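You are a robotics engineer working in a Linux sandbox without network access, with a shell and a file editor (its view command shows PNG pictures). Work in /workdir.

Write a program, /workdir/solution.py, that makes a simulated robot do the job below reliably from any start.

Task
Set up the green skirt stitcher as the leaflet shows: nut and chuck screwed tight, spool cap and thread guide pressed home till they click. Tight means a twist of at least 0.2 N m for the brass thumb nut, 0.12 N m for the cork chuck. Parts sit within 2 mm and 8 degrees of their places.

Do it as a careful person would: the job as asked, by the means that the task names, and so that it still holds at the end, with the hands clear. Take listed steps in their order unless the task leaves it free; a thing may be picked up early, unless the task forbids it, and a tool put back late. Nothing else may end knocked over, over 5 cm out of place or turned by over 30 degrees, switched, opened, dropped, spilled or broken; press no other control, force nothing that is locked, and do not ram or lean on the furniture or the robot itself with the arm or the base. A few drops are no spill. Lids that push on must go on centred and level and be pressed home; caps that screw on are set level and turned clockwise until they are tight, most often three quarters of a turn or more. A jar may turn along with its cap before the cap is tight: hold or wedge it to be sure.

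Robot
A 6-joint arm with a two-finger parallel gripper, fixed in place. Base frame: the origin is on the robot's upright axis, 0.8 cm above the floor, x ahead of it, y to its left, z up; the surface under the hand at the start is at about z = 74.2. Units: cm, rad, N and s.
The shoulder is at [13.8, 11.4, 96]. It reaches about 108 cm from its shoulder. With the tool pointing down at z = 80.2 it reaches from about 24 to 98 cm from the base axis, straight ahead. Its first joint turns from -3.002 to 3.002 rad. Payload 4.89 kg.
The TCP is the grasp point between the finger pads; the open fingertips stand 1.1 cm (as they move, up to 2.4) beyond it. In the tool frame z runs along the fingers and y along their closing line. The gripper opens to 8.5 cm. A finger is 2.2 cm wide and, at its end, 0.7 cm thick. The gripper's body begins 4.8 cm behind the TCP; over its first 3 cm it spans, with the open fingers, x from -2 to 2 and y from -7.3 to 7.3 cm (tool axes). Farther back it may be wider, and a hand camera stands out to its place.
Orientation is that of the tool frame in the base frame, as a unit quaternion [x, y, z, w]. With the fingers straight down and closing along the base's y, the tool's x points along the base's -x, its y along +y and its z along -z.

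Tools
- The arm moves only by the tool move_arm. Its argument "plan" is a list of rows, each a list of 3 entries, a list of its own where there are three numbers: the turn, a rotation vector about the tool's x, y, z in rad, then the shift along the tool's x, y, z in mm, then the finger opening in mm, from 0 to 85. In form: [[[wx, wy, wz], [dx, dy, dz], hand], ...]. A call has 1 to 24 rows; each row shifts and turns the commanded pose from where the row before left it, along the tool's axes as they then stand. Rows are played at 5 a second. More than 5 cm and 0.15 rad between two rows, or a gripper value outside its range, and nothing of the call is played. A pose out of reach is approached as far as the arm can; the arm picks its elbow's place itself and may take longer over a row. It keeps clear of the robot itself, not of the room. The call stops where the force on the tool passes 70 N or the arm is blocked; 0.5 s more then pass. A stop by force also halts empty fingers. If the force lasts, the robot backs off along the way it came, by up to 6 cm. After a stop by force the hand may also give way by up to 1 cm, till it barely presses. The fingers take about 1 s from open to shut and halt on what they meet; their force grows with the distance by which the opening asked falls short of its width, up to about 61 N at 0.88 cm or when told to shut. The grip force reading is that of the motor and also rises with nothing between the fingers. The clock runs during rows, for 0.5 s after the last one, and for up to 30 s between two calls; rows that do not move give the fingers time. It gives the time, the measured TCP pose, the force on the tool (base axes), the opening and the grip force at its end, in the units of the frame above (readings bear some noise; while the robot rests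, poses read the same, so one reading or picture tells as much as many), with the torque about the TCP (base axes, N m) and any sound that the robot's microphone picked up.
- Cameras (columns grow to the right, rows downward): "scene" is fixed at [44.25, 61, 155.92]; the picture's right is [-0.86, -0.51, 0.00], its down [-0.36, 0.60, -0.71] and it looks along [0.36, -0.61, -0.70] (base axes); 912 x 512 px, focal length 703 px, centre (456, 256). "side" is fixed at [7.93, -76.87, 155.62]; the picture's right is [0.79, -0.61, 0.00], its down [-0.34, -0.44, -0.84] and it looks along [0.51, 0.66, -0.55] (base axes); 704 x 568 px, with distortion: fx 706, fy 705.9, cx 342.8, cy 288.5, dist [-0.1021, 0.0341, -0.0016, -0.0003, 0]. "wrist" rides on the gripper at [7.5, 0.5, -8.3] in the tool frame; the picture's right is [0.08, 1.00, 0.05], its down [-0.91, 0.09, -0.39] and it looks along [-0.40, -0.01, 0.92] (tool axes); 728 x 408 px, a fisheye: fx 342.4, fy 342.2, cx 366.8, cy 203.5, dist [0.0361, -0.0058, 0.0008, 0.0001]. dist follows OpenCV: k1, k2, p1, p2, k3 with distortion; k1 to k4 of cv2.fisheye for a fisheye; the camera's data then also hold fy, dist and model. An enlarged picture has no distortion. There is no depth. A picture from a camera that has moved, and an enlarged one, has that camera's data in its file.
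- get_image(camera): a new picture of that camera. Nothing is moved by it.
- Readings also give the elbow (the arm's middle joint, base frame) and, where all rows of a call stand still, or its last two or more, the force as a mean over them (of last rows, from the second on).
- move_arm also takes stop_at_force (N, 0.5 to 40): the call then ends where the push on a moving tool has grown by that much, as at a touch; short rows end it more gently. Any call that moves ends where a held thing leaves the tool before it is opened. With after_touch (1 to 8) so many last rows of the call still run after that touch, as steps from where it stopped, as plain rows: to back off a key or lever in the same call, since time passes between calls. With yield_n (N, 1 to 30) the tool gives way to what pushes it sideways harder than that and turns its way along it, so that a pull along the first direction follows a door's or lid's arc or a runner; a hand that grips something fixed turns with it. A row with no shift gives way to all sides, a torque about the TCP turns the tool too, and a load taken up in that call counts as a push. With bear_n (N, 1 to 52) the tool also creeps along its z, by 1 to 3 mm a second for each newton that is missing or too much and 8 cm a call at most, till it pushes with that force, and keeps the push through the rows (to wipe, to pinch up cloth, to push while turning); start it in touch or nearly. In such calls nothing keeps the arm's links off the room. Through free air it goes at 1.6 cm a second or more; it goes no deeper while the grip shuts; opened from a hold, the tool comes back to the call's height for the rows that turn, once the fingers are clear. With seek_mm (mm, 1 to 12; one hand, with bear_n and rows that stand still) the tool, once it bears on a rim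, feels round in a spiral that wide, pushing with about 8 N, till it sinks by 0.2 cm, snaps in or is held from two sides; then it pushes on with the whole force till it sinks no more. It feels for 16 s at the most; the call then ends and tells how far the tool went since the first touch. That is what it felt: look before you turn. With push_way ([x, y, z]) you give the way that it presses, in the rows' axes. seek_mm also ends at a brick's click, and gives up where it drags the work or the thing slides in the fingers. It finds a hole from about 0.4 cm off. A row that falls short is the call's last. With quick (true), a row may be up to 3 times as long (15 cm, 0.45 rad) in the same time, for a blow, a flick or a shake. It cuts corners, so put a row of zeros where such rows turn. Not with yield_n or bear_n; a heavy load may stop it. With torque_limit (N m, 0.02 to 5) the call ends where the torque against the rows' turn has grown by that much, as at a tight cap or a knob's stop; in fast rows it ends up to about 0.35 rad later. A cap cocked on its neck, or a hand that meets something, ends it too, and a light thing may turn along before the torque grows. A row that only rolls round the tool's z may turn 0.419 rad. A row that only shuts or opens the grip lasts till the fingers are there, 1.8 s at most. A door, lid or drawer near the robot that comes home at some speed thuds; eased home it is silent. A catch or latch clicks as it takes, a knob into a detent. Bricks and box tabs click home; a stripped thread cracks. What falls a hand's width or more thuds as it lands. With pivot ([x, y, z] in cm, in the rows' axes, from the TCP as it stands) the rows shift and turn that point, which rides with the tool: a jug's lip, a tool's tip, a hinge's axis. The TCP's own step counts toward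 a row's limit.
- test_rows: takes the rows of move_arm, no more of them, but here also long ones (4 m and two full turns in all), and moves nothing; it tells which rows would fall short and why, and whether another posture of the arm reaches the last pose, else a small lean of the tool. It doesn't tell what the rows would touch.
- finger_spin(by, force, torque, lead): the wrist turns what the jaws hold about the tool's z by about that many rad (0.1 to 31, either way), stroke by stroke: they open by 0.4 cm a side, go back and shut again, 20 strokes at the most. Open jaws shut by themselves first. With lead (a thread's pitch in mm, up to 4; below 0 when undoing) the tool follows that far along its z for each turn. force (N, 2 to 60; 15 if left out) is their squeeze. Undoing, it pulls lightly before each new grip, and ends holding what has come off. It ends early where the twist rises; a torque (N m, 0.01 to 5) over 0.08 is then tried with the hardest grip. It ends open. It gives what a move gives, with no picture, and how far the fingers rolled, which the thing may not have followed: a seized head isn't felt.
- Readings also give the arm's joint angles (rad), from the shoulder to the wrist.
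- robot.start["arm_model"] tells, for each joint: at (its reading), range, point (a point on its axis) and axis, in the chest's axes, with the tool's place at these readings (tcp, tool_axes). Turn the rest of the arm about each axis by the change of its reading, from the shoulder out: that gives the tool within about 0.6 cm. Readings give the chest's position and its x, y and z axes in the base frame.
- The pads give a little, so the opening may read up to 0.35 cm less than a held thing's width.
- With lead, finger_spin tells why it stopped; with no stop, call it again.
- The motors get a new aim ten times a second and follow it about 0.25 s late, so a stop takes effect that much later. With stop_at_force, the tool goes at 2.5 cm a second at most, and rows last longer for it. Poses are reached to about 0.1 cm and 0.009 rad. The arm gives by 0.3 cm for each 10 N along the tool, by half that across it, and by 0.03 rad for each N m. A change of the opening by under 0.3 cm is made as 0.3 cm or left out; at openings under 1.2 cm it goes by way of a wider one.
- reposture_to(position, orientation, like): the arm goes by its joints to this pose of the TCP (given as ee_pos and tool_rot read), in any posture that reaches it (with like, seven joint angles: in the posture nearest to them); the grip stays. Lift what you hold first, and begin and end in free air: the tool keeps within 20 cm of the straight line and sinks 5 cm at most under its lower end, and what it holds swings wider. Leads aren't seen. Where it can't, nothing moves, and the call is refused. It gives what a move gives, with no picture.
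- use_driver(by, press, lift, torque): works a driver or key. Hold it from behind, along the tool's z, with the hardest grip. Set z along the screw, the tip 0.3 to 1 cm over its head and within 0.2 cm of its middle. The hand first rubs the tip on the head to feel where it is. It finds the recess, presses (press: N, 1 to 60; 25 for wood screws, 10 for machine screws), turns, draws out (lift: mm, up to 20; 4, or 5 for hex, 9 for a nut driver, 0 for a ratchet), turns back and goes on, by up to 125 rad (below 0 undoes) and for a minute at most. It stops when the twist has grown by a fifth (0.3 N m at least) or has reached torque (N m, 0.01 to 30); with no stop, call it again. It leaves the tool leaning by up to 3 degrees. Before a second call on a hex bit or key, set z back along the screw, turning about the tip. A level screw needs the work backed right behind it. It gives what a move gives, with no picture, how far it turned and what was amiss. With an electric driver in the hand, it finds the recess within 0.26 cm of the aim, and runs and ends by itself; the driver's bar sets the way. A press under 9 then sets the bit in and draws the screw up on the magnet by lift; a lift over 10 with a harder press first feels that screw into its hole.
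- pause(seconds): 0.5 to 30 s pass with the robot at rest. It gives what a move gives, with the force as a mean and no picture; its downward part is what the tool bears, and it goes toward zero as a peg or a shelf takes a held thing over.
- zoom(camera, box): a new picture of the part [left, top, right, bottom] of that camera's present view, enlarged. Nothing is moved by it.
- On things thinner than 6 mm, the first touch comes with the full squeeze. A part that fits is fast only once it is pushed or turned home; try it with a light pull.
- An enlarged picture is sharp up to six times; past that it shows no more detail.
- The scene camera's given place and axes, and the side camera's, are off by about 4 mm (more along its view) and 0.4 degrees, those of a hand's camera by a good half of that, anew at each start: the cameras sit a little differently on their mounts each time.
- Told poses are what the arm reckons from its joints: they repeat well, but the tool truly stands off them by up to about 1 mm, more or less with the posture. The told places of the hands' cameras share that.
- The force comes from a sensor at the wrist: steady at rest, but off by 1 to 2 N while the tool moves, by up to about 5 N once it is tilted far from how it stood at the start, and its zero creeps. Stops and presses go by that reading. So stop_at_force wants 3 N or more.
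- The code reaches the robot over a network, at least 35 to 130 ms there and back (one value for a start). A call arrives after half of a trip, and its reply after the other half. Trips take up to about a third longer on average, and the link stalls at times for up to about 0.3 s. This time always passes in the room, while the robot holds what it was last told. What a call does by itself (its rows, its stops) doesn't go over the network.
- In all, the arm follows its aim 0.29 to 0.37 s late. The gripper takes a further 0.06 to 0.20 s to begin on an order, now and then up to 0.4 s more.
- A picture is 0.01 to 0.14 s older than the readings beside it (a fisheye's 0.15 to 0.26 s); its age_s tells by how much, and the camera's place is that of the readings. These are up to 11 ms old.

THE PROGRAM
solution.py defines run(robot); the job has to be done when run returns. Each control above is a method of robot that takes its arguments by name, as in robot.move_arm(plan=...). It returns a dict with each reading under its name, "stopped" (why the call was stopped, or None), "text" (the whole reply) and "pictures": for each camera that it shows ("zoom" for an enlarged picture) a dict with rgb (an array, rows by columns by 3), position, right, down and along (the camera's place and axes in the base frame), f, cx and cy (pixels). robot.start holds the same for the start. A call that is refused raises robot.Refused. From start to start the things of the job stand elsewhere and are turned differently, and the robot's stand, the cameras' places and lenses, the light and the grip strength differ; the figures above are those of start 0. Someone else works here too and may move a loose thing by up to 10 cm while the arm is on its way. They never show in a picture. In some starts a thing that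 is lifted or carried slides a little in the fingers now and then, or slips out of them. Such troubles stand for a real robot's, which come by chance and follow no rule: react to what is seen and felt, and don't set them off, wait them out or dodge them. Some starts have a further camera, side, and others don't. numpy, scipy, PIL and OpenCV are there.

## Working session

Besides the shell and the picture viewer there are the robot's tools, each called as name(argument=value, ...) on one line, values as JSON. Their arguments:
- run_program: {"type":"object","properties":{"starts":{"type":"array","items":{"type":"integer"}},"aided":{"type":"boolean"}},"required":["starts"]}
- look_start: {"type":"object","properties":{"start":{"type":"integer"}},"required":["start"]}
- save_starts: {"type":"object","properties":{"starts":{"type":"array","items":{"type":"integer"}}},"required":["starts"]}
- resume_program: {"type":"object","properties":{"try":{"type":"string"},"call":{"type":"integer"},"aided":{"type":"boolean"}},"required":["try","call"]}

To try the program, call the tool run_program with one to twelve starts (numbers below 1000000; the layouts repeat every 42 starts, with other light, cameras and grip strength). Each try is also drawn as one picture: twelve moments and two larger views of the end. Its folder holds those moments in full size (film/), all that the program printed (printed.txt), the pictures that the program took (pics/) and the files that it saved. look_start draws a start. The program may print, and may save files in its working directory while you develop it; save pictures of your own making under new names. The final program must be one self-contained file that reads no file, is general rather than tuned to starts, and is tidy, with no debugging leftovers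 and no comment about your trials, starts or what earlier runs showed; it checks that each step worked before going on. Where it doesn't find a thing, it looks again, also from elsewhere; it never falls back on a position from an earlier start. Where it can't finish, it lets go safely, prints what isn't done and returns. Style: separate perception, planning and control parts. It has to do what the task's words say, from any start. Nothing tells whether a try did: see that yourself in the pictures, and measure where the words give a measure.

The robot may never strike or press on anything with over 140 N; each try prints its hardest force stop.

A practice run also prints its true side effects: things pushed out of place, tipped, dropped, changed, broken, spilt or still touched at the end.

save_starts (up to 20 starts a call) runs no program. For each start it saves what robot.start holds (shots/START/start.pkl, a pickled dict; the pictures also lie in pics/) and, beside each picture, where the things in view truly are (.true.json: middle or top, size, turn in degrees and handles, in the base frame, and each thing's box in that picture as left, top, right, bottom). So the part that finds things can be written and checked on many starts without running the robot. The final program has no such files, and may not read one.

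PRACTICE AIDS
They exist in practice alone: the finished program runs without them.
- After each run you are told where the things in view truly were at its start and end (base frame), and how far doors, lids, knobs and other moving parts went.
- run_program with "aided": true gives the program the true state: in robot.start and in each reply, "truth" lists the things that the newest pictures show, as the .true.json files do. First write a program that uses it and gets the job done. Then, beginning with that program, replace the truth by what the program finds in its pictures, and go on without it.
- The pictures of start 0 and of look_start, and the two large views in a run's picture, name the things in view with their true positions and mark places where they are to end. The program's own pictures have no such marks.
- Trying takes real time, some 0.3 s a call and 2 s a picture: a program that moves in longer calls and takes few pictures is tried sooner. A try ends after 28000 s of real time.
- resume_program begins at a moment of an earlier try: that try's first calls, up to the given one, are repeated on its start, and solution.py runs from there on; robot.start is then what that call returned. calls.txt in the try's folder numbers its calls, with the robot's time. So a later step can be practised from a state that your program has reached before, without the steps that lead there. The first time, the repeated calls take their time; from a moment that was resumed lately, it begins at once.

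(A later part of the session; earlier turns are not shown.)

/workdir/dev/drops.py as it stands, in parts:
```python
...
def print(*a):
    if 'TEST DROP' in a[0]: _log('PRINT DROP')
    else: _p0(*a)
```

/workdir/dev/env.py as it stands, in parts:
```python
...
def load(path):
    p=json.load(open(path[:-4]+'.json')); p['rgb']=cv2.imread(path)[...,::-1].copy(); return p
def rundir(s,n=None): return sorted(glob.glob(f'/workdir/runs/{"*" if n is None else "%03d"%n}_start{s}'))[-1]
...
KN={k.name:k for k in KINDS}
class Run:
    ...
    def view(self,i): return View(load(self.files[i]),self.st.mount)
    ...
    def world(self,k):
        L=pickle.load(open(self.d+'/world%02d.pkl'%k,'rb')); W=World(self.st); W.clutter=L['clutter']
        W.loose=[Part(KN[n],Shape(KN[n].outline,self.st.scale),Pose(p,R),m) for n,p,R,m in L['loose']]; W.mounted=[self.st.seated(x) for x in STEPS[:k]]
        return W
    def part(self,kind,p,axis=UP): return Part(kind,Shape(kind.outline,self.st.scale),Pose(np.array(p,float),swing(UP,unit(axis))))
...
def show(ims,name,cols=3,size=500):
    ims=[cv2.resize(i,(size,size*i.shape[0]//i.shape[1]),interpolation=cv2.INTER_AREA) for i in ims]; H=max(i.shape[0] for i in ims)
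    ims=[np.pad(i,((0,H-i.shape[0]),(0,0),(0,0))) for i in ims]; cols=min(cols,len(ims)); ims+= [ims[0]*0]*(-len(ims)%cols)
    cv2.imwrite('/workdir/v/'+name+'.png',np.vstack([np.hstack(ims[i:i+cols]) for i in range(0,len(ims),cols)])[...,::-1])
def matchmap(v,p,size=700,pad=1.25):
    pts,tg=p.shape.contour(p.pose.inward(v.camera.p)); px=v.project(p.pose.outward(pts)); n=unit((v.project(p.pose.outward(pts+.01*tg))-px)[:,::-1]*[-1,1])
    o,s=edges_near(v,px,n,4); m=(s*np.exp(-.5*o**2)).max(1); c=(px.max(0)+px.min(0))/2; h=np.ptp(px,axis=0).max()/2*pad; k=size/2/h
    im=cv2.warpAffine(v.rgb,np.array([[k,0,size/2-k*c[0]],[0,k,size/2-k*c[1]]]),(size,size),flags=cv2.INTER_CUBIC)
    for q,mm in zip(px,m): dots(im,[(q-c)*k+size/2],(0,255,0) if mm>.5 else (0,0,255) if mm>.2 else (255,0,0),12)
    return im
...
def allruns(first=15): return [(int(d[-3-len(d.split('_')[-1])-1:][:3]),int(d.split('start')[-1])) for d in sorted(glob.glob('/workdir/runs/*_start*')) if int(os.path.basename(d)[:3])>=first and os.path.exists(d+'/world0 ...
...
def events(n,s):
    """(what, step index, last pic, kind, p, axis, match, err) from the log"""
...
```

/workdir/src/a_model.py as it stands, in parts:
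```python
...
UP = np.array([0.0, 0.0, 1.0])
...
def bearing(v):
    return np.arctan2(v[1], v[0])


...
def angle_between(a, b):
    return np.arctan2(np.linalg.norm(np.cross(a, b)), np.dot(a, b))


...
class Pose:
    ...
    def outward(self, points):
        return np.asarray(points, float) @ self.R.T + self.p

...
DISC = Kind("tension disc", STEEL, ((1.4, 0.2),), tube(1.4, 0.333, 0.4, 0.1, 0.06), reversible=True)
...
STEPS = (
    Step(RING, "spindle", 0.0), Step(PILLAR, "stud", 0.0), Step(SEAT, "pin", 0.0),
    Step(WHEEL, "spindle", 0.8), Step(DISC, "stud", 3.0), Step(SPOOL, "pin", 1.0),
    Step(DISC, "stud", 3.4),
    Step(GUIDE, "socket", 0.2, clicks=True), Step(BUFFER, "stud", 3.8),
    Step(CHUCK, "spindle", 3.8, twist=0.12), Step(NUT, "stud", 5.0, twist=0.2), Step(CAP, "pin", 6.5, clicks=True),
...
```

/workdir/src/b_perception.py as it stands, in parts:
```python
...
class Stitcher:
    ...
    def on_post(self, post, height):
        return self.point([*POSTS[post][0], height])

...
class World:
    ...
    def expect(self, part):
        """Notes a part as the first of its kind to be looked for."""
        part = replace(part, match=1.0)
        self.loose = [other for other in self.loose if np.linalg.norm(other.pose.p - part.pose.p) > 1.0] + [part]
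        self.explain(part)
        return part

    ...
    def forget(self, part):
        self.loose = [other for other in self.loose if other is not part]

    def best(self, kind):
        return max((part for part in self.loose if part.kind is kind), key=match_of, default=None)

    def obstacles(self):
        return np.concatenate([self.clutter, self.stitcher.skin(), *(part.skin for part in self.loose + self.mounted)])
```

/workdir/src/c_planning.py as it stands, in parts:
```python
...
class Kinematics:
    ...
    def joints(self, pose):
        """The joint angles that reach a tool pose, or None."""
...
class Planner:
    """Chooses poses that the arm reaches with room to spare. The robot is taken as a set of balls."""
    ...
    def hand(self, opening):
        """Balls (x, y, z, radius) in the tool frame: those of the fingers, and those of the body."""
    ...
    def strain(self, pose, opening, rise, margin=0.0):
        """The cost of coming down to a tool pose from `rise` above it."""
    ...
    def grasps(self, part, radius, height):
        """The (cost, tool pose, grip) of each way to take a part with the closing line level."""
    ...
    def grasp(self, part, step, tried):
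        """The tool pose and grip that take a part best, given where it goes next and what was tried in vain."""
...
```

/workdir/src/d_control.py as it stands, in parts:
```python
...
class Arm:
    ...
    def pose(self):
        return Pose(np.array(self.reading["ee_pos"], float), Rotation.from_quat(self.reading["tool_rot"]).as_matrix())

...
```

run_program(starts=[20,21])

```text
start 20: the program ran to its end; ended at 1115 s after 545 calls; force stops 0; side effects: none; picture: runs/023_start20/film.png
truly, at the start (base frame, cm): spool seat middle [51.5, 33.6, 76.1], turned 132.0 degrees; thread spool middle [69.6, 60.7, 78.3], turned -80.0 degrees; brass pillar middle [52.5, 18.1, 77.0], turned -38.0 degrees; tension disc middle [65.0, 11.8, 77.5], turned -68.0 degrees; tension disc middle [65.7, 5.5, 77.5], turned 92.0 degrees; tension buffer middle [83.5, 35.2, 76.1], turned 170.0 degrees; bronze ring middle [73.8, 66.1, 76.0], turned 121.0 degrees; hand wheel middle [45.0, 63.1, 77.0], turned -88.0 degrees; spool cap middle [55.1, 43.3, 76.3], turned 105.0 degrees; brass thumb nut middle [58.1, 28.1, 76.3], turned 19.0 degrees; thread guide middle [89.4, 16.9, 76.4], turned 73.0 degrees; cork chuck middle [59.9, 76.4, 76.9], turned 157.0 degrees
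truly, at the end (base frame, cm): spool seat middle [62.7, 45.8, 77.6], turned 131.0 degrees; thread spool middle [62.8, 45.8, 80.8], turned -79.0 degrees; brass pillar middle [64.4, 39.4, 78.6], turned -15.0 degrees; tension disc middle [64.4, 39.3, 80.3], turned -9.0 degrees; tension disc middle [64.4, 39.4, 80.7], turned 133.0 degrees; tension buffer middle [64.4, 39.3, 81.4], turned 150.0 degrees; bronze ring middle [67.5, 26.8, 77.5], turned 70.0 degrees; hand wheel middle [67.6, 26.8, 79.4], turned -118.0 degrees; spool cap middle [62.7, 45.8, 84.3], turned -51.0 degrees; brass thumb nut middle [64.4, 39.3, 82.8], turned -52.0 degrees; thread guide middle [67.4, 34.2, 80.2], turned 1.0 degrees; cork chuck middle [67.6, 26.8, 82.2], turned -76.0 degrees; parts board middle [72.7, 9.5, 76.8], turned -83.0 degrees; leaflet middle [97.5, 43.8, 89.1], turned -76.0 degrees; yellow disc middle [57.1, -2.1, 77.6], turned 70.0 degrees
spool cap: a move ended early (stopped in row 3: the held thing left the tool; the commanded pose is now the measured one)
The stitcher is set up.

start 21: the program ran to its end; ended at 1027 s after 519 calls; force stops 0; side effects: none; picture: runs/023_start21/film.png
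truly, at the start (base frame, cm): spool seat middle [83.4, 31.4, 74.6], turned 57.0 degrees; thread spool middle [69.0, 31.6, 76.8], turned -122.0 degrees; brass pillar middle [80.5, -8.2, 75.6], turned -27.0 degrees; tension disc middle [63.6, -16.8, 76.0], turned -119.0 degrees; tension disc middle [62.5, -22.8, 76.0], turned -81.0 degrees; tension buffer middle [55.9, -7.7, 74.7], turned 142.0 degrees; bronze ring middle [100.0, 21.9, 74.5], turned 80.0 degrees; hand wheel middle [90.8, 3.8, 75.6], turned -25.0 degrees; spool cap middle [65.5, 22.1, 74.8], turned 151.0 degrees; brass thumb nut middle [76.8, -37.7, 74.8], turned -45.0 degrees; thread guide middle [91.6, -12.6, 74.9], turned 45.0 degrees; cork chuck middle [69.4, 16.0, 75.4], turned -100.0 degrees; yellow disc middle [49.6, -21.7, 75.9], turned 34.0 degrees; steel washer middle [53.5, -27.3, 75.9], turned 34.0 degrees; parts board middle [70.2, -21.1, 75.3], turned -100.0 degrees; red disc middle [57.3, -32.9, 75.9], turned 34.0 degrees
truly, at the end (base frame, cm): spool seat middle [78.6, 13.3, 76.1], turned 88.0 degrees; thread spool middle [78.6, 13.3, 79.3], turned -143.0 degrees; brass pillar middle [77.0, 7.0, 77.1], turned -25.0 degrees; tension disc middle [77.0, 7.0, 79.1], turned -90.0 degrees; tension disc middle [77.0, 7.0, 78.7], turned -46.0 degrees; tension buffer middle [77.0, 6.9, 79.9], turned 171.0 degrees; bronze ring middle [74.0, -5.4, 76.0], turned 54.0 degrees; hand wheel middle [74.0, -5.4, 77.9], turned -39.0 degrees; spool cap middle [78.6, 13.3, 82.7], turned 165.0 degrees; brass thumb nut middle [77.0, 6.9, 81.2], turned 20.0 degrees; thread guide middle [77.3, 1.1, 78.6], turned -44.0 degrees; cork chuck middle [73.9, -5.4, 80.7], turned 40.0 degrees; parts board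 middle [70.2, -21.1, 75.3], turned -100.0 degrees; leaflet middle [108.0, -4.8, 88.4], turned -104.0 degrees; yellow disc middle [49.6, -21.7, 75.9], turned 34.0 degrees; steel washer middle [53.5, -27.3, 75.9], turned 34.0 degrees
brass pillar: it is no longer in its place
The stitcher is set up.
```

View /workdir/runs/023_start20/film.png

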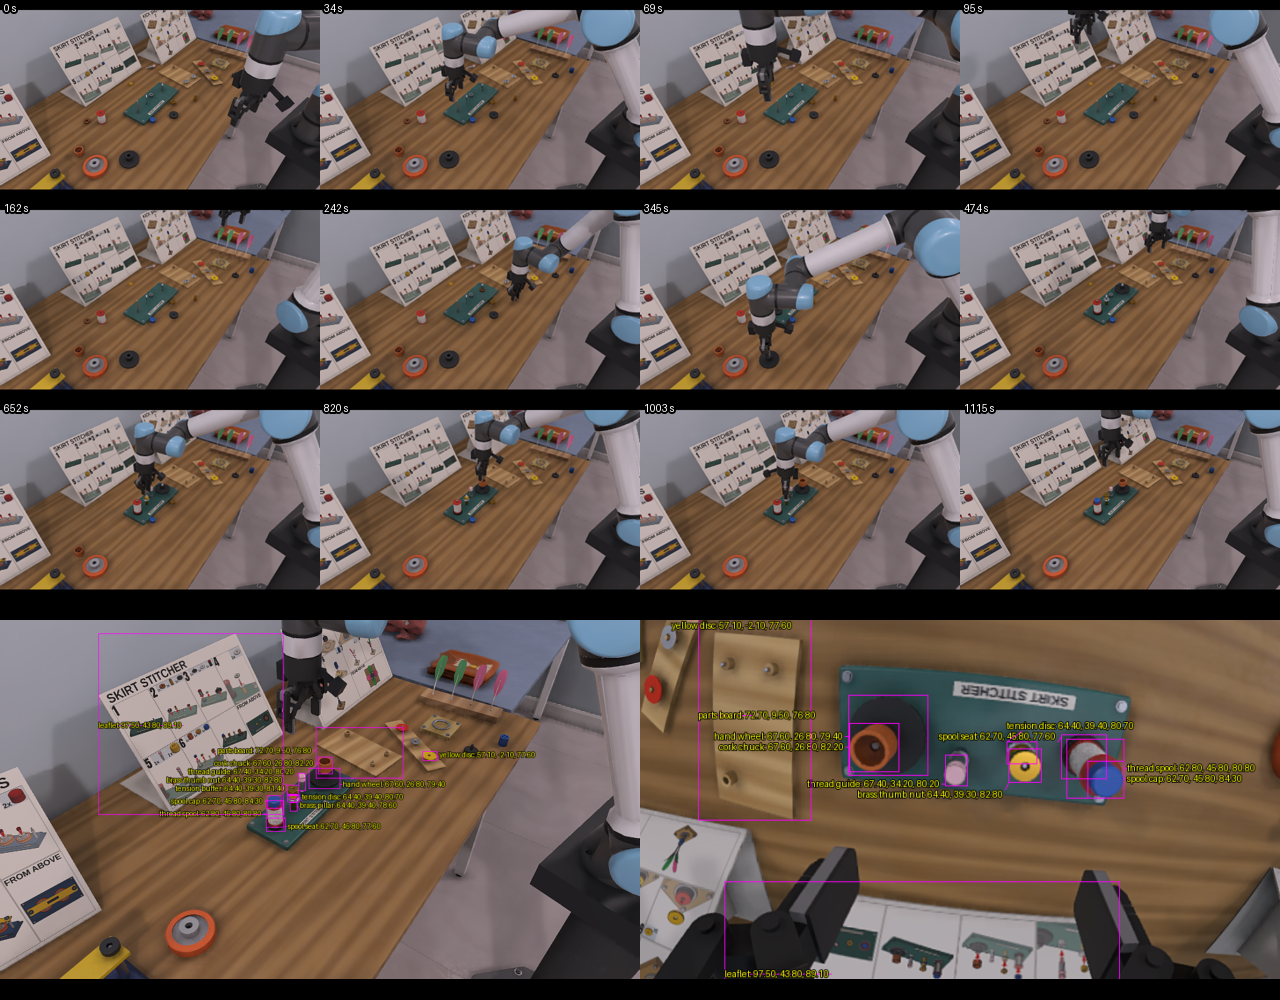

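```bash
cd /workdir && cp solution.py dev/solution_023.py && ls runs/023_start20 runs/023_start20/film | head -40; ls runs/023_start20/pics | head; ls dev
```

```text
runs/023_start20:
calls.txt
film
film.png
pics
printed.txt
solution.py

runs/023_start20/film:
00_0s.png
01_34s.png
02_69s.png
03_95s.png
04_162s.png
05_242s.png
06_345s.png
07_474s.png
08_652s.png
09_820s.png
10_1003s.png
11_1115s.png
000_scene.json
000_scene.png
000_side.json
000_side.png
000_wrist.json
000_wrist.png
004_zoom.json
004_zoom.png
008_zoom.json
008_zoom.png
c1.py
c2.py
c3.py
c4.py
c5.py
core0.py
dig.py
drops.py
env.py
lib0.py
mount0.npy
o15.pkl
p.py
solution_023.py
sub.py
t1.py
t10.py
t11.py
t12.py
t13.py
t14.py
t15.py
t16.py
t2.py
t3.py
t4.py
t5.py
t6.py
t7.py
t8.py
t9.py
trace.py
world0.pkl
world13.pkl
world14.pkl
world15.pkl
world18.pkl
world3.pkl
world5.pkl
world8.pkl
x1.py
x2.py
xh.py
```

```bash
cd /workdir/dev && export OMP_NUM_THREADS=1 && cat > t17.py <<'E'
from env import *
# false notes in the first survey versus the true ones
from collections import defaultdict
F=defaultdict(list); T=defaultdict(list)
for n,s in allruns():
    ev=events(n,s); W=pickle.load(open(rundir(s,n)+'/world00.pkl','rb'))
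    loc={}
    for e in ev:
        if e['what']=='locate' and e['kind'] and e['err'] is not None and np.abs(e['err']).max()<.5: loc.setdefault(e['kind'].name,[]).append(e['p'])
    tr=[]
    for f in glob.glob(f'/workdir/shots/{s}/pics/*.true.json'): tr+=json.load(open(f)) if isinstance(json.load(open(f)),list) else json.load(open(f))['things']
    for t in tr:
        if 'centre' in t: loc.setdefault(t['name'],[]).append(np.array(t['centre']))
    for name,p,R,m in W['loose']:
        ok=any(np.linalg.norm(p-q)<1.2 for q in loc.get(name,[]))
        (T if ok else F)[name].append((round(m,2),n,s))
for k in KN: print(k,'true',sorted(T[k])[:4],len(T[k]),'\n    false',sorted(F[k])[::-1][:8])
E
python t17.py; grep -n "locate\|seen_again\|survey\|note_part\|PRINT" /workdir/runs/022_start48/log.txt | sed -n 20,50p | cut -c1-200
```

```text
bronze ring true [(np.float64(0.73), 16, 5), (np.float64(0.75), 17, 7), (np.float64(0.76), 17, 1), (np.float64(0.76), 17, 6)] 29 
    false []
brass pillar true [(np.float64(0.63), 17, 1), (np.float64(0.63), 17, 3), (np.float64(0.65), 16, 5), (np.float64(0.66), 17, 7)] 29 
    false [(np.float64(0.58), 21, 17), (np.float64(0.5), 17, 2), (np.float64(0.47), 16, 8)]
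spool seat true [(np.float64(0.74), 17, 9), (np.float64(0.74), 22, 61), (np.float64(0.76), 20, 10), (np.float64(0.77), 20, 12)] 29 
    false [(np.float64(0.54), 22, 48), (np.float64(0.53), 20, 6), (np.float64(0.53), 17, 6), (np.float64(0.47), 16, 5), (np.float64(0.46), 20, 18)]
hand wheel true [(np.float64(0.7), 16, 5), (np.float64(0.71), 16, 8), (np.float64(0.71), 17, 1), (np.float64(0.71), 22, 61)] 29 
    false []
tension disc true [(np.float64(0.67), 16, 8), (np.float64(0.68), 16, 8), (np.float64(0.68), 22, 61), (np.float64(0.69), 16, 14)] 58 
    false [(np.float64(0.58), 16, 8)]
thread spool true [(np.float64(0.69), 17, 1), (np.float64(0.73), 20, 10), (np.float64(0.74), 17, 3), (np.float64(0.74), 22, 61)] 29 
    false []
thread guide true [(np.float64(0.48), 22, 61), (np.float64(0.51), 16, 14), (np.float64(0.51), 20, 10), (np.float64(0.52), 17, 4)] 28 
    false []
tension buffer true [(np.float64(0.58), 17, 1), (np.float64(0.61), 16, 5), (np.float64(0.62), 20, 16), (np.float64(0.62), 22, 61)] 29 
    false [(np.float64(0.52), 20, 6), (np.float64(0.51), 17, 6)]
cork chuck true [(np.float64(0.74), 16, 5), (np.float64(0.77), 20, 10), (np.float64(0.77), 20, 12), (np.float64(0.78), 17, 1)] 29 
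    false [(np.float64(0.48), 20, 11)]
brass thumb nut true [(np.float64(0.46), 16, 5), (np.float64(0.7), 20, 53), (np.float64(0.72), 22, 42), (np.float64(0.74), 17, 7)] 29 
    false []
spool cap true [(np.float64(0.73), 17, 1), (np.float64(0.74), 20, 10), (np.float64(0.75), 17, 9), (np.float64(0.77), 16, 5)] 29 
    false []
67:  79   = note_part <wheel [69.62 56.29 75.33] ax[-0.  0.  1.] m0.79 ERR[ 0.02 -0.01 -0.07] tilt 0/0> -> None
68:  79   = note_part <wheel [69.62 56.29 75.34] ax[-0.  0.  1.] m0.79 ERR[ 0.02 -0.01 -0.06] tilt 0/0> -> None
69:  81   = note_part <spool [75.34 41.51 76.59] ax[ 0. -0.  1.] m0.77 ERR[ 0.04  0.01 -0.01] tilt 0/0> -> None
70:  94   = note_part <cap [73.93 75.22 74.71] ax[-0. -0.  1.] m0.80 ERR[0.03 0.02 0.01] tilt 0/0> -> None
71:  94  > survey [44.29 45.88 75.5 ]
78: 107   = note_part <ring [44.84 57.6  75.65] ax[0.07 0.11 0.99] m0.53 ERR[-9.06 -7.4   1.25] tilt 7/0> -> None
79: 107   = note_part <ring [53.93 64.95 74.43] ax[ 0.01 -0.01  1.  ] m0.78 ERR[ 0.03 -0.05  0.03] tilt 1/0> -> None
80: 108   = note_part <seat [45.91 37.3  74.57] ax[ 0.01 -0.01  1.  ] m0.79 ERR[ 0.01 -0.    0.07] tilt 1/0> -> None
81: 108   = note_part <seat [45.92 37.3  74.55] ax[ 0.   -0.02  1.  ] m0.79 ERR[0.02 0.   0.05] tilt 1/0> -> None
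82: 109   = note_part <wheel [69.68 56.31 75.36] ax[0. 0. 1.] m0.72 ERR[ 0.08  0.01 -0.04] tilt 0/0> -> None
83: 109   = note_part <wheel [69.68 56.31 75.36] ax[0. 0. 1.] m0.72 ERR[ 0.08  0.01 -0.04] tilt 0/0> -> None
84: 109   = note_part <wheel [69.68 56.31 75.36] ax[0. 0. 1.] m0.72 ERR[ 0.08  0.01 -0.04] tilt 0/0> -> None
85: 109   = note_part <wheel [69.68 56.31 75.36] ax[0. 0. 1.] m0.72 ERR[ 0.08  0.01 -0.04] tilt 0/0> -> None
86: 109   = note_part <wheel [69.68 56.31 75.36] ax[0. 0. 1.] m0.72 ERR[ 0.08  0.01 -0.04] tilt 0/0> -> None
87: 109   = note_part <wheel [69.68 56.31 75.36] ax[0. 0. 1.] m0.72 ERR[ 0.08  0.01 -0.04] tilt 0/0> -> None
88: 109   = note_part <wheel [69.68 56.31 75.36] ax[0. 0. 1.] m0.72 ERR[ 0.08  0.01 -0.04] tilt 0/0> -> None
89: 111   = note_part <chuck [44.75 57.42 75.33] ax[-0.01 -0.01  1.  ] m0.80 ERR[0.05 0.02 0.03] tilt 1/0> -> None
90: 111  > survey [48.34 24.26 75.5 ]
97: 121   = note_part <pillar [69.19 34.02 75.5 ] ax[-0.06 -0.02  1.  ] m0.66 ERR[-0.01  0.02  0.1 ] tilt 4/0> -> None
98: 122   = note_part <seat [45.89 37.29 74.49] ax[-0.01 -0.02  1.  ] m0.83 ERR[-0.01 -0.01 -0.01] tilt 1/0> -> None
99: 123   = note_part <disc [52.67  9.81 75.66] ax[-0.01  0.03  1.  ] m0.71 ERR[ 0.07 -0.09 -0.24] tilt 2/0> -> None
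100: 123   = note_part <disc [51.67 15.7  75.56] ax[-0.01  0.02  1.  ] m0.71 ERR[ 0.07 -0.1  -0.34] tilt 1/0> -> None
101: 132   = note_part <guide [80.83 21.99 74.9 ] ax[-0.97 -0.21  0.06] m0.67 ERR[-0.07 -0.01  0.2 ] tilt 86/87> -> None
102: 133   = note_part <buffer [69.71 34.25 75.57] ax[0.08 0.02 1.  ] m0.48 ERR[ 4.51 30.45  0.97] tilt 5/0> -> None
103: 133  > survey [75.86 29.42 75.5 ]
110: 152   = note_part <spool [75.32 41.46 76.66] ax[0.   0.01 1.  ] m0.80 ERR[ 0.02 -0.04  0.06] tilt 0/0> -> None
111: 161   = note_part <guide [80.93 21.96 74.83] ax[-0.98 -0.21  0.06] m0.64 ERR[ 0.03 -0.04  0.13] tilt 86/87> -> None
112: 161  > survey [80.1   6.81 75.5 ]
119: 177   = note_part <pillar [65.17  3.75 75.03] ax[0.11 0.08 0.99] m0.47 ERR[ -4.03 -30.25  -0.37] tilt 8/0> -> None
120: 181   = note_part <guide [80.97 21.98 74.72] ax[-0.97 -0.22  0.06] m0.64 ERR[ 0.07 -0.02  0.02] tilt 87/87> -> None
121: 181   = note_part <buffer [65.21  3.75 74.77] ax[0.07 0.07 1.  ] m0.63 ERR[ 0.01 -0.05  0.17] tilt 6/0> -> None
```

```bash
cd /workdir/dev && export OMP_NUM_THREADS=1 && cat > t18.py <<'E'
from env import *
from collections import defaultdict
F=defaultdict(list); T=defaultdict(list)
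for n,s in allruns():
    for e in events(n,s):
        if e['what']=='locate' and e['kind'] and e['views']==3:
            ok=e['err'] is not None and np.abs(e['err']).max()<.8
            (T if ok else F)[e['kind'].name].append('%.2f/%d(%d@%d)'%(e['m'],np.degrees(np.arccos(np.clip(e['ax'][2],-1,1))),s,e['pic']))
for k in KN: print(k,'true',*sorted(T[k])[:6],len(T[k]),'\n    false',*sorted(F[k])[::-1][:6])
E
python t18.py
```

```text
bronze ring true 0.61/0(61@35) 0.62/0(53@35) 0.63/0(1@35) 0.63/0(61@41) 0.64/0(16@35) 0.65/0(10@35) 35 
    false
brass pillar true 0.55/88(42@55) 0.60/0(6@41) 0.62/0(48@45) 0.63/0(3@41) 0.63/0(61@51) 0.65/0(10@41) 33 
    false
spool seat true 0.60/0(61@61) 0.64/0(1@51) 0.64/0(5@51) 0.65/0(61@57) 0.66/0(3@47) 0.69/0(10@47) 36 
    false 0.58/8(48@64)
hand wheel true 0.56/0(1@57) 0.56/0(53@53) 0.56/0(61@67) 0.57/0(5@61) 0.59/0(9@53) 0.60/0(10@53) 42 
    false 0.69/180(61@166)
tension disc true 0.47/11(42@257) 0.57/0(61@577) 0.58/0(61@585) 0.59/0(61@543) 0.59/0(61@573) 0.59/0(61@581) 77 
    false 0.59/79(56@230) 0.58/83(56@599) 0.57/84(56@303) 0.57/42(56@517) 0.54/51(11@269) 0.54/51(11@156)
thread spool true 0.56/88(48@140) 0.56/90(61@559) 0.57/90(12@75) 0.61/0(16@65) 0.63/90(42@112) 0.65/0(42@102) 36 
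    false
thread guide true 0.54/85(10@77) 0.54/86(7@77) 0.55/85(17@81) 0.57/86(14@139) 0.58/85(14@78) 0.58/85(42@1280) 51 
    false
tension buffer true 0.63/0(6@84) 0.65/0(14@146) 0.65/0(17@88) 0.66/0(10@84) 0.66/0(5@92) 0.67/0(53@84) 23 
    false
cork chuck true 0.57/0(5@98) 0.59/0(14@152) 0.61/0(10@90) 0.61/0(56@911) 0.61/0(6@90) 0.62/0(7@90) 30 
    false
brass thumb nut true 0.61/0(18@97) 0.62/0(16@97) 0.63/0(0@96) 0.63/0(1@105) 0.64/0(14@159) 0.64/0(53@97) 24 
    false
spool cap true 0.61/180(56@923) 0.65/180(48@786) 0.68/180(48@782) 0.69/90(48@790) 0.72/0(10@104) 0.72/89(56@927) 30 
    false 0.80/0(61@783) 0.76/0(61@779)
```

```bash
cd /workdir/dev && export OMP_NUM_THREADS=1 && grep -n "< locate" /workdir/runs/022_start61/log.txt | grep -E "cap|wheel" | cut -c1-170; cat > p.py <<'E'
from env import *
ims=[]
for s,i in ((61,779),(61,783),(61,166),(48,64),(56,230),(56,517)):
    R=Run(22,s); e=[e for e in events(22,s) if e['what']=='locate' and e['pic']==i][0]
    ims.append(matchmap(R.view(i),R.part(e['kind'],e['p'],e['ax']),500,2.2))
show(ims,'a',3,420)
E
python p.py
```

```text
338: 502   < locate (<wheel [85.73 28.24 75.73] ax[ 0. -0.  1.] m0.56 ERR[ 0.03  0.04 -0.07] tilt 0/0>, (View, View, View))
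386: 837   < locate (<wheel [82.09 10.5  76.33] ax[ 0.3  -0.58 -0.75] m0.70 ERR[-0.01  0.1   0.03] tilt 139/140>, (View, View, View))
409: 897   < locate (<wheel [82.66  9.44 75.76] ax[ 0.  0. -1.] m0.66 ERR[ 0.06  0.04 -0.04] tilt 180/180>, (View, View, View))
431: 953   < locate (<wheel [82.67  9.44 75.74] ax[-0. -0. -1.] m0.69 ERR[ 0.07  0.04 -0.06] tilt 180/180>, (View, View, View))
453: 999   < locate (<wheel [82.68  9.44 75.79] ax[-0. -0. -1.] m0.64 ERR[ 0.08  0.04 -0.01] tilt 180/180>, (View, View, View))
475:1048   < locate (<wheel [82.68  9.44 75.74] ax[ 0. -0. -1.] m0.65 ERR[ 0.08  0.04 -0.06] tilt 180/180>, (View, View, View))
699:3306   < locate (<wheel [82.66  9.41 75.74] ax[ 0.  0. -1.] m0.69>, (View, View, View))
920:5706   < locate (<wheel [82.65  9.39 75.71] ax[ 0. -0. -1.] m0.70 ERR[ 0.05 -0.01 -0.09] tilt 180/180>, (View, View, View))
1147:7781   < locate (<wheel [82.65  9.41 75.75] ax[-0.  0. -1.] m0.68 ERR[ 0.05  0.01 -0.05] tilt 180/180>, (View, View, View))
1368:9644   < locate (<wheel [82.66  9.4  75.74] ax[-0.  0. -1.] m0.69 ERR[-0.04 -0.   -0.06] tilt 180/180>, (View, View, View))
1589:11808   < locate (<wheel [82.64  9.41 75.73] ax[-0.  0. -1.] m0.65 ERR[ 0.04  0.01 -0.07] tilt 180/180>, (View, View, View))
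1811:13709   < locate (<wheel [82.65  9.39 75.72] ax[ 0. -0. -1.] m0.66 ERR[ 0.05 -0.01 -0.08] tilt 180/180>, (View, View, View))
2697:15795   < locate (<cap [78.97 33.75 75.15] ax[-0. -0.  1.] m0.76>, (View, View, View))
2724:15816   < locate (<cap [78.13 32.53 75.07] ax[0. 0. 1.] m0.80>, (View, View, View))
2752:15839   < locate (<cap [70.14 29.43 83.17] ax[ 0.01 -0.    1.  ] m0.80>, (View))
```

View /workdir/v/a.png

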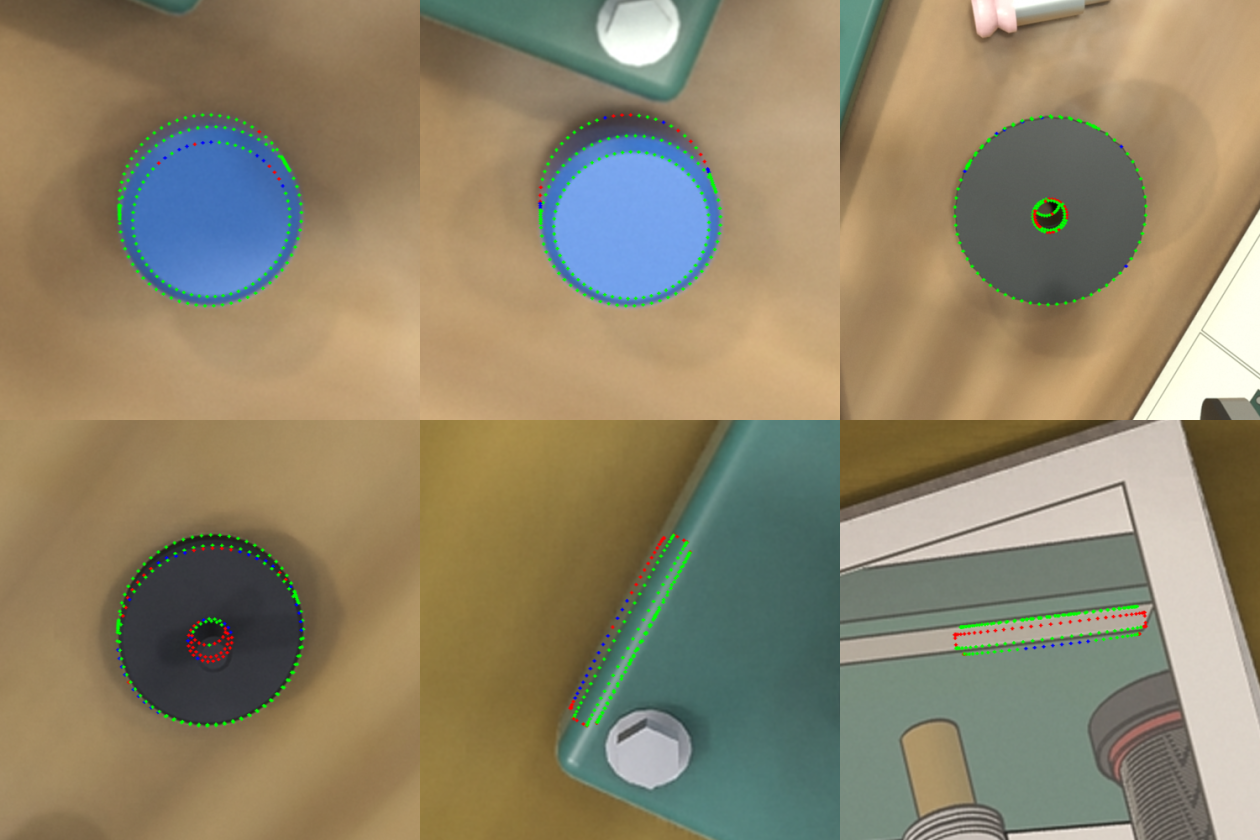

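```bash
cd /workdir/dev && export OMP_NUM_THREADS=1 && awk '/pic 93$/,/pic 104$/' /workdir/runs/022_start48/log.txt | cut -c1-230 | head -48; cat > p.py <<'E'
from env import *
R=Run(22,48); print(R.st.values[:5], R.st.on_post('socket',0), R.st.on_post('spindle',0))
R2=Run(22,61)
show([R.view(i).rgb for i in (93,96,100,104)]+[R2.view(i).rgb for i in (570,574)],'a',3,420)
E
python p.py
```

```text
 801    . pic 93
 801    . move 1  t 714.4 [62.95, 39.25, 91.04] F [0.1, 0.4, 0.1] Tz 0.0 w 8.48 0.1 j6 0.024   
 803    . pic 94
 803    . move 1  t 716.8 [64.37, 35.89, 91.12] F [0.1, 0.7, -0.2] Tz 0.02 w 8.48 0.1 j6 -0.04   
 805    . pic 95
 815   < locate (<disc [60.85 34.01 75.65] ax[0. 0. 1.] m0.65 ERR[ 0.05  0.01 -0.05] tilt 0/0>, (View, View, View))
 818   = grasp  -> (Pose([61.36 33.28 77.75] z[-0.4   0.58 -0.71] x[-0.41  0.58  0.7 ]), Grip(<disc [-0.85  0.    2.11] ax[ 0.7   0.   -0.71] m1.00> w2.61))
 823   . move 12  t 728.7 [61.39, 33.23, 82.04] F [-2.3, 3.2, 1.1] Tz 0.05 w 3.72 0.2 j6 0.901   
 823   . move 2  t 729.9 [61.31, 33.32, 79.41] F [-2.1, 2.9, 1.3] Tz 0.04 w 3.72 0.0 j6 0.894   
 825   . pic 96
 825   = seen_again  -> <disc [60.83 33.97 75.74] ax[-0.    0.02  1.  ] m0.62 ERR[ 0.03 -0.03  0.04] tilt 1/0>
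 826   . move 3 {'stop_at_force': 6.0} t 732.6 [61.4, 33.25, 78.81] F [-2.4, 3.0, 1.6] Tz 0.03 w 3.72 0.0 j6 0.894   
 826   > lower 0.97
 827    . move 5 {'stop_at_force': 6.0} t 734.3 [61.45, 33.17, 78.36] F [-1.9, 1.4, 1.7] Tz -0.02 w 3.72 0.1 j6 0.892   stopped in row 5: the force on the tool changed by as much a
 828    . move 3 {'stop_at_force': 6.0} t 735.5 [61.43, 33.16, 78.35] F [-2.1, 2.3, 1.4] Tz 0.06 w 3.72 0.1 j6 0.89   stopped in row 3: the force on the tool changed by as much a
 828   < lower 0.51
 828   PRINT tension disc: the fingers were blocked on their way down
 828   > free_hand 
 829    . move 2  t 736.9 [61.37, 33.21, 78.33] F [-3.0, 0.9, 1.3] Tz 0.03 w 4.8 0.1 j6 0.894   
 829    . move 2  t 738.0 [61.36, 33.22, 81.33] F [-2.1, 3.0, 1.1] Tz 0.05 w 4.8 0.1 j6 0.894   
 829   > locate tension disc
 831    . move 12  t 741.1 [60.43, 33.6, 91.24] F [0.5, 0.6, 0.0] Tz -0.01 w 8.52 0.0 j6 -0.002   
 833    . pic 97
 833    . move 1  t 743.4 [62.66, 36.23, 91.07] F [0.3, 0.4, 0.1] Tz 0.02 w 8.52 0.1 j6 0.016   
 835    . pic 98
 835    . move 1  t 745.6 [63.91, 32.91, 91.08] F [0.4, 0.9, -0.1] Tz 0.0 w 8.52 0.0 j6 -0.028   
 837    . pic 99
 846   < locate (<disc [60.84 33.99 75.7 ] ax[ 0. -0.  1.] m0.65 ERR[ 0.04 -0.01  0.  ] tilt 0/0>, (View, View, View))
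 847   = grasp  -> (Pose([60.43 34.57 77.92] z[ 0.32 -0.46 -0.83] x[ 0.47 -0.68  0.56]), Grip(<disc [-0.67  0.    2.23] ax[ 0.56 -0.   -0.83] m1.00> w2.61))
 852   . move 14  t 757.2 [60.37, 34.63, 82.04] F [1.9, 0.2, 0.6] Tz -0.13 w 3.76 0.1 j6 -1.616   
 852   . move 2  t 758.4 [60.53, 34.53, 79.45] F [1.5, 0.9, 0.7] Tz -0.14 w 3.76 0.0 j6 -1.616   
 854   . pic 100
 854   = seen_again  -> <disc [60.82 33.99 75.76] ax[-0.02 -0.01  1.  ] m0.71 ERR[ 0.02 -0.01  0.06] tilt 1/0>
 855   . move 3 {'stop_at_force': 6.0} t 761.1 [60.41, 34.58, 78.89] F [1.8, -0.1, 0.4] Tz -0.11 w 3.76 0.1 j6 -1.614   
 855   > lower 0.92
 855    . move 5 {'stop_at_force': 6.0} t 762.5 [60.41, 34.58, 78.77] F [2.3, 0.2, 0.8] Tz -0.18 w 3.76 0.1 j6 -1.614   stopped in row 4: the force on the tool changed by as much a
 856    . move 4 {'stop_at_force': 6.0} t 763.8 [60.4, 34.59, 78.77] F [2.0, -0.3, 0.6] Tz -0.14 w 3.76 0.1 j6 -1.614   stopped in row 4: the force on the tool changed by as much a
 856   < lower 0.80
 856   PRINT tension disc: the fingers were blocked on their way down
 856   > free_hand 
 857    . move 2  t 765.1 [60.35, 34.47, 78.67] F [0.3, -2.6, -0.7] Tz -0.14 w 4.84 0.0 j6 -1.613   
 858    . move 2  t 766.2 [60.41, 34.55, 81.73] F [1.9, 0.5, 0.1] Tz -0.17 w 4.84 0.0 j6 -1.614   
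 858   > locate tension disc
 859    . move 14  t 769.7 [60.27, 33.5, 91.29] F [0.0, 0.7, -0.2] Tz 0.03 w 8.52 0.1 j6 -0.009   
 861    . pic 101
 862    . move 1  t 772.0 [62.71, 36.28, 91.07] F [0.7, 0.4, -0.2] Tz 0.02 w 8.52 0.1 j6 0.019   
 863    . pic 102
 864    . move 1  t 774.3 [63.82, 32.88, 91.15] F [0.6, 0.3, 0.4] Tz 0.04 w 8.52 0.0 j6 -0.028   
[61.05754852 37.83179128 75.50401776 -1.38546619  0.93103209] [63.37955548 36.56206873 75.50401776] [63.09346544 29.49875727 75.50401776]
```

View /workdir/v/a.png

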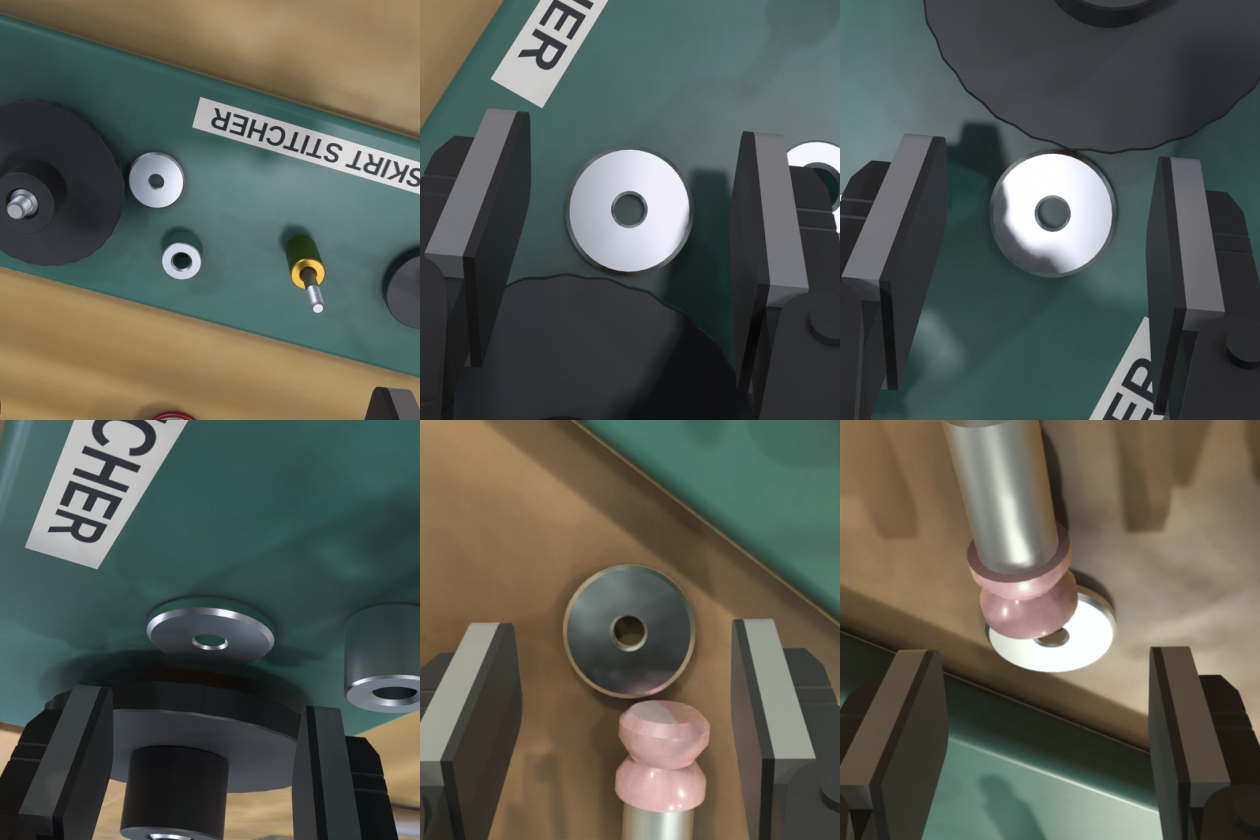

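```bash
cd /workdir/dev && awk '/pic 569$/,/pic 578$/' /workdir/runs/022_start61/log.txt | grep -v "\. pic\|move 1  " | cut -c1-210 | head -42; python - <<'E'
from env import *
R=Run(22,61); print(R.st.table,R.st.scale)
E
grep -h "PRINT" /workdir/runs/022_start*/log.txt | grep -v DROP | awk '{$1="";print}' | cut -c1-90 | sort | uniq -c | sort -rn | head -30
```

```text
13964   < locate (<disc [76.61 14.57 74.55] ax[-0. -0.  1.] m0.62 ERR[0.01 0.07 0.05] tilt 0/0>, (View, View, View))
13966   = grasp  -> (Pose([77.63 15.18 76.96] z[-0.33 -0.2  -0.92] x[-0.79 -0.47  0.39]), Grip(<disc [ 0.15 -0.    2.69] ax[ 0.39 -0.   -0.92] m1.00> w2.74))
13971   . move 10  t 6566.8 [77.64, 15.07, 82.31] F [1.2, 2.1, 1.8] Tz -0.01 w 3.87 0.0 j6 -0.426   
13972   . move 2  t 6568.8 [77.69, 15.18, 78.34] F [1.5, 1.9, 0.9] Tz -0.02 w 3.87 0.0 j6 -0.428   
13974   = seen_again  -> <disc [76.65 14.54 74.48] ax[-0.02 -0.    1.  ] m0.65 ERR[ 0.05  0.04 -0.02] tilt 1/0>
13975   . move 3 {'stop_at_force': 6.0} t 6571.6 [77.63, 15.14, 77.8] F [1.9, 1.9, 1.3] Tz -0.05 w 3.87 0.1 j6 -0.429   
13975   > lower 0.91
13976    . move 5 {'stop_at_force': 6.0} t 6573.3 [77.64, 15.13, 76.87] F [1.2, 1.5, 1.4] Tz -0.03 w 3.87 0.1 j6 -0.429   
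13976   < lower 0.00
13976   > close_on 2.74
13977    . move 2  t 6574.8 [77.66, 15.16, 76.97] F [1.6, 2.2, 3.5] Tz -0.07 w 2.21 0.1 j6 -0.429   
13977   PRINT tension disc: the fingers did not close on the part
13977   > free_hand 
13978    . move 2  t 6576.4 [77.65, 15.15, 76.92] F [2.3, 0.4, 3.3] Tz -0.07 w 3.26 0.0 j6 -0.426   
13978    . move 2  t 6577.5 [77.63, 15.18, 79.86] F [1.7, 1.6, 0.9] Tz -0.08 w 3.26 0.1 j6 -0.426   
13978   > locate tension disc
13980    . move 8  t 6580.8 [75.06, 14.1, 91.88] F [0.4, 2.3, 0.0] Tz -0.05 w 8.51 0.0 j6 -0.007   
13992   < locate (<disc [76.61 14.56 74.59] ax[0. 0. 1.] m0.59 ERR[0.01 0.06 0.09] tilt 0/0>, (View, View, View))
13993   = grasp  -> (Pose([77.63 15.17 76.96] z[-0.33 -0.2  -0.92] x[ 0.79  0.47 -0.39]), Grip(<disc [-0.17 -0.    2.65] ax[-0.39 -0.   -0.92] m1.00> w2.74))
13999   . move 22  t 6599.7 [77.54, 15.15, 82.38] F [1.3, 1.7, 1.6] Tz -0.04 w 3.81 0.0 j6 2.712   
14000   . move 2  t 6600.8 [77.63, 15.21, 78.33] F [1.1, 1.9, 0.9] Tz -0.01 w 3.81 0.1 j6 2.719   
14002   = seen_again  -> <disc [76.6  14.58 74.55] ax[ 0.01 -0.01  1.  ] m0.52 ERR[0.   0.08 0.05] tilt 1/0>
14003   . move 3 {'stop_at_force': 6.0} t 6603.7 [77.67, 15.19, 77.79] F [0.8, 1.9, 1.2] Tz 0.0 w 3.81 0.0 j6 2.717   
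14003   > lower 0.86
14003    . move 4 {'stop_at_force': 6.0} t 6605.2 [77.65, 15.19, 76.85] F [1.3, 2.2, 1.4] Tz 0.0 w 3.81 0.1 j6 2.717   
14003   < lower 0.00
14003   > close_on 2.74
14004    . move 2  t 6606.8 [77.68, 15.22, 76.95] F [1.7, 2.6, 3.7] Tz -0.04 w 2.11 0.6 j6 2.717   
14004   PRINT tension disc: the fingers did not close on the part
14004   > free_hand 
14005    . move 2  t 6608.3 [77.61, 15.14, 76.9] F [1.4, 1.3, 2.2] Tz -0.05 w 3.23 0.1 j6 2.716   
14006    . move 2  t 6609.4 [77.64, 15.17, 79.87] F [1.4, 1.1, 1.4] Tz -0.08 w 3.23 0.0 j6 2.717   
14006   > locate tension disc
14009    . move 22  t 6615.5 [75.02, 13.99, 91.8] F [0.5, 1.1, -0.4] Tz -0.07 w 8.48 0.2 j6 -0.009   
14020   < locate (<disc [76.6  14.59 74.5 ] ax[-0.  0.  1.] m0.57 ERR[-0.    0.09  0.  ] tilt 0/0>, (View, View, View))
14021   = grasp  -> (Pose([77.61 15.2  76.96] z[-0.33 -0.2  -0.92] x[-0.79 -0.47  0.39]), Grip(<disc [0.13 0.   2.73] ax[ 0.39  0.   -0.92] m1.00> w2.74))
14025   . move 7  t 6630.4 [77.67, 15.24, 82.41] F [1.5, 1.7, 1.5] Tz -0.05 w 3.81 0.1 j6 -0.426   
14026   . move 2  t 6631.5 [77.54, 15.15, 78.22] F [1.2, 1.3, 0.7] Tz -0.07 w 3.81 0.0 j6 -0.426   
74.35203512615966 0.978081408434757
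     23  PRINT tension disc: a place can't be looked at
     11  PRINT thread guide: it is out of reach
     11  PRINT hand wheel: the fingers were blocked on their way down
      9  PRINT cork chuck: a place can't be looked at
      8  PRINT tension disc: the fingers were blocked on their way down
      7  PRINT tension disc: it is no longer in its place
      6  PRINT tension disc: the fingers did not close on the part
      4  PRINT The stitcher is set up.
      3  PRINT STUCK the tension disc could not be brought home
      1  PRINT thread guide: the fingers did not close on the part
      1  PRINT spool seat: it does not show between the fingers
      1  PRINT STUCK the thread guide was not found
      1  PRINT STUCK the thread guide could not be brought home
      1  PRINT STUCK the tension disc was not found
      1  PRINT STUCK the hand wheel could not be brought home
      1  PRINT STUCK the cork chuck could not be brought home
```

```bash
cd /workdir/dev && export OMP_NUM_THREADS=1 && cat > t19.py <<'E'
from env import *
import time
def case(s,k,kind,p,ax=UP):
    R=Run(22,s); W=R.world(k); part=R.part(kind,p,ax); b=W.best(kind)
    if b: W.forget(b)
    part=W.expect(part); P=Planner(R.kin,R.cam,W); out=[]
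    for place in np.array(kind.grips)*R.st.scale:
      for c,tool,grip in P.grasps(part,*place):
        a=R.kin.joints(tool)
        if a is None: continue
        f,b=P.hand(grip.opening)
        df=P.obstacles.query(tool.outward(f[:,:3]))[0]-f[:,3]; db=P.obstacles.query(tool.outward(b[:,:3]))[0]-b[:,3]
        out.append((c+P.strain(tool,grip.opening,3),c,df.min(),f[df.argmin()],db.min(),grip.part.pose.p,angle_between(tool.axis,-UP),bearing(tool.R[:,1])))
    np.set_printoptions(precision=2)
    for o in sorted(out,key=first)[:10:2]: print(*[np.round(x,2) for x in o])
    print('upright');
    for o in sorted([o for o in out if o[6]<.1],key=first)[:4:2]: print(*[np.round(x,2) for x in o])
    t=time.time(); tool,grip=P.grasp(part,STEPS[k],[]); print('chosen',tool.axis,grip.part.pose.p,grip.width,bearing(tool.R[:,1]),'%.1fs'%(time.time()-t))
case(48,4,DISC,[60.85,34.01,75.69])
case(61,6,DISC,[76.61,14.57,74.55])
E
python t19.py
```

```text
8.09 0.63 -0.06 [-0.78  2.2   2.02  0.38] 2.7 [-0.85  0.    2.11] 0.78 0.61
8.63 0.73 -0.06 [-0.78 -2.2   2.02  0.38] 1.26 [-0.67  0.    2.23] 0.6 -2.53
9.24 0.73 -0.08 [-0.78 -2.2   2.02  0.38] 3.31 [-0.67  0.    2.23] 0.6 0.61
9.28 0.73 -0.08 [0.78 2.2  2.02 0.38] 3.13 [0.67 0.   2.23] 0.6 -2.53
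9.34 0.8 -0.08 [ 0.78 -2.2   2.02  0.38] 3.22 [0.95 0.   2.03] 0.6 -2.53
upright
13.88 0.12 -0.2 [-0.26  2.2   2.02  0.38] 4.66 [0.35 0.   2.01] 0.0 -3.06
13.92 0.12 -0.2 [-0.26  2.2   2.02  0.38] 4.96 [-0.35  0.    2.01] 0.0 0.61
chosen [-0.4   0.58 -0.71] [-0.85  0.    2.11] 2.606889849188457 0.6076443426534375 1.5s
3.49 2.41 0.09 [-0.78  2.27  0.99  0.38] 4.43 [0.15 0.   2.68] 0.4 2.11
4.51 2.83 0.08 [-0.55 -2.82 -1.16  0.9 ] 3.73 [-0.19  0.    2.76] 0.6 2.11
5.41 1.87 0.03 [0.78 2.27 2.01 0.38] 3.73 [-0.47  0.    2.56] 0.6 2.11
6.55 1.69 0.0 [0.78 2.27 2.01 0.38] 4.77 [0.46 0.   2.48] 0.2 2.11
6.99 1.51 -0.01 [ 0.78 -2.27  2.01  0.38] 2.21 [-1.14  0.    2.14] 0.4 -1.03
upright
13.4 0.71 -0.17 [-0.26  2.27  1.49  0.38] 4.45 [-0.7   0.    2.17] 0.0 2.63
13.49 0.34 -0.18 [0.26 2.27 1.49 0.38] 4.32 [0.35 0.   2.17] 0.0 -3.13
chosen [-0.33 -0.2  -0.92] [0.15 0.   2.68] 2.7386279436173195 2.110797952544301 1.7s
```

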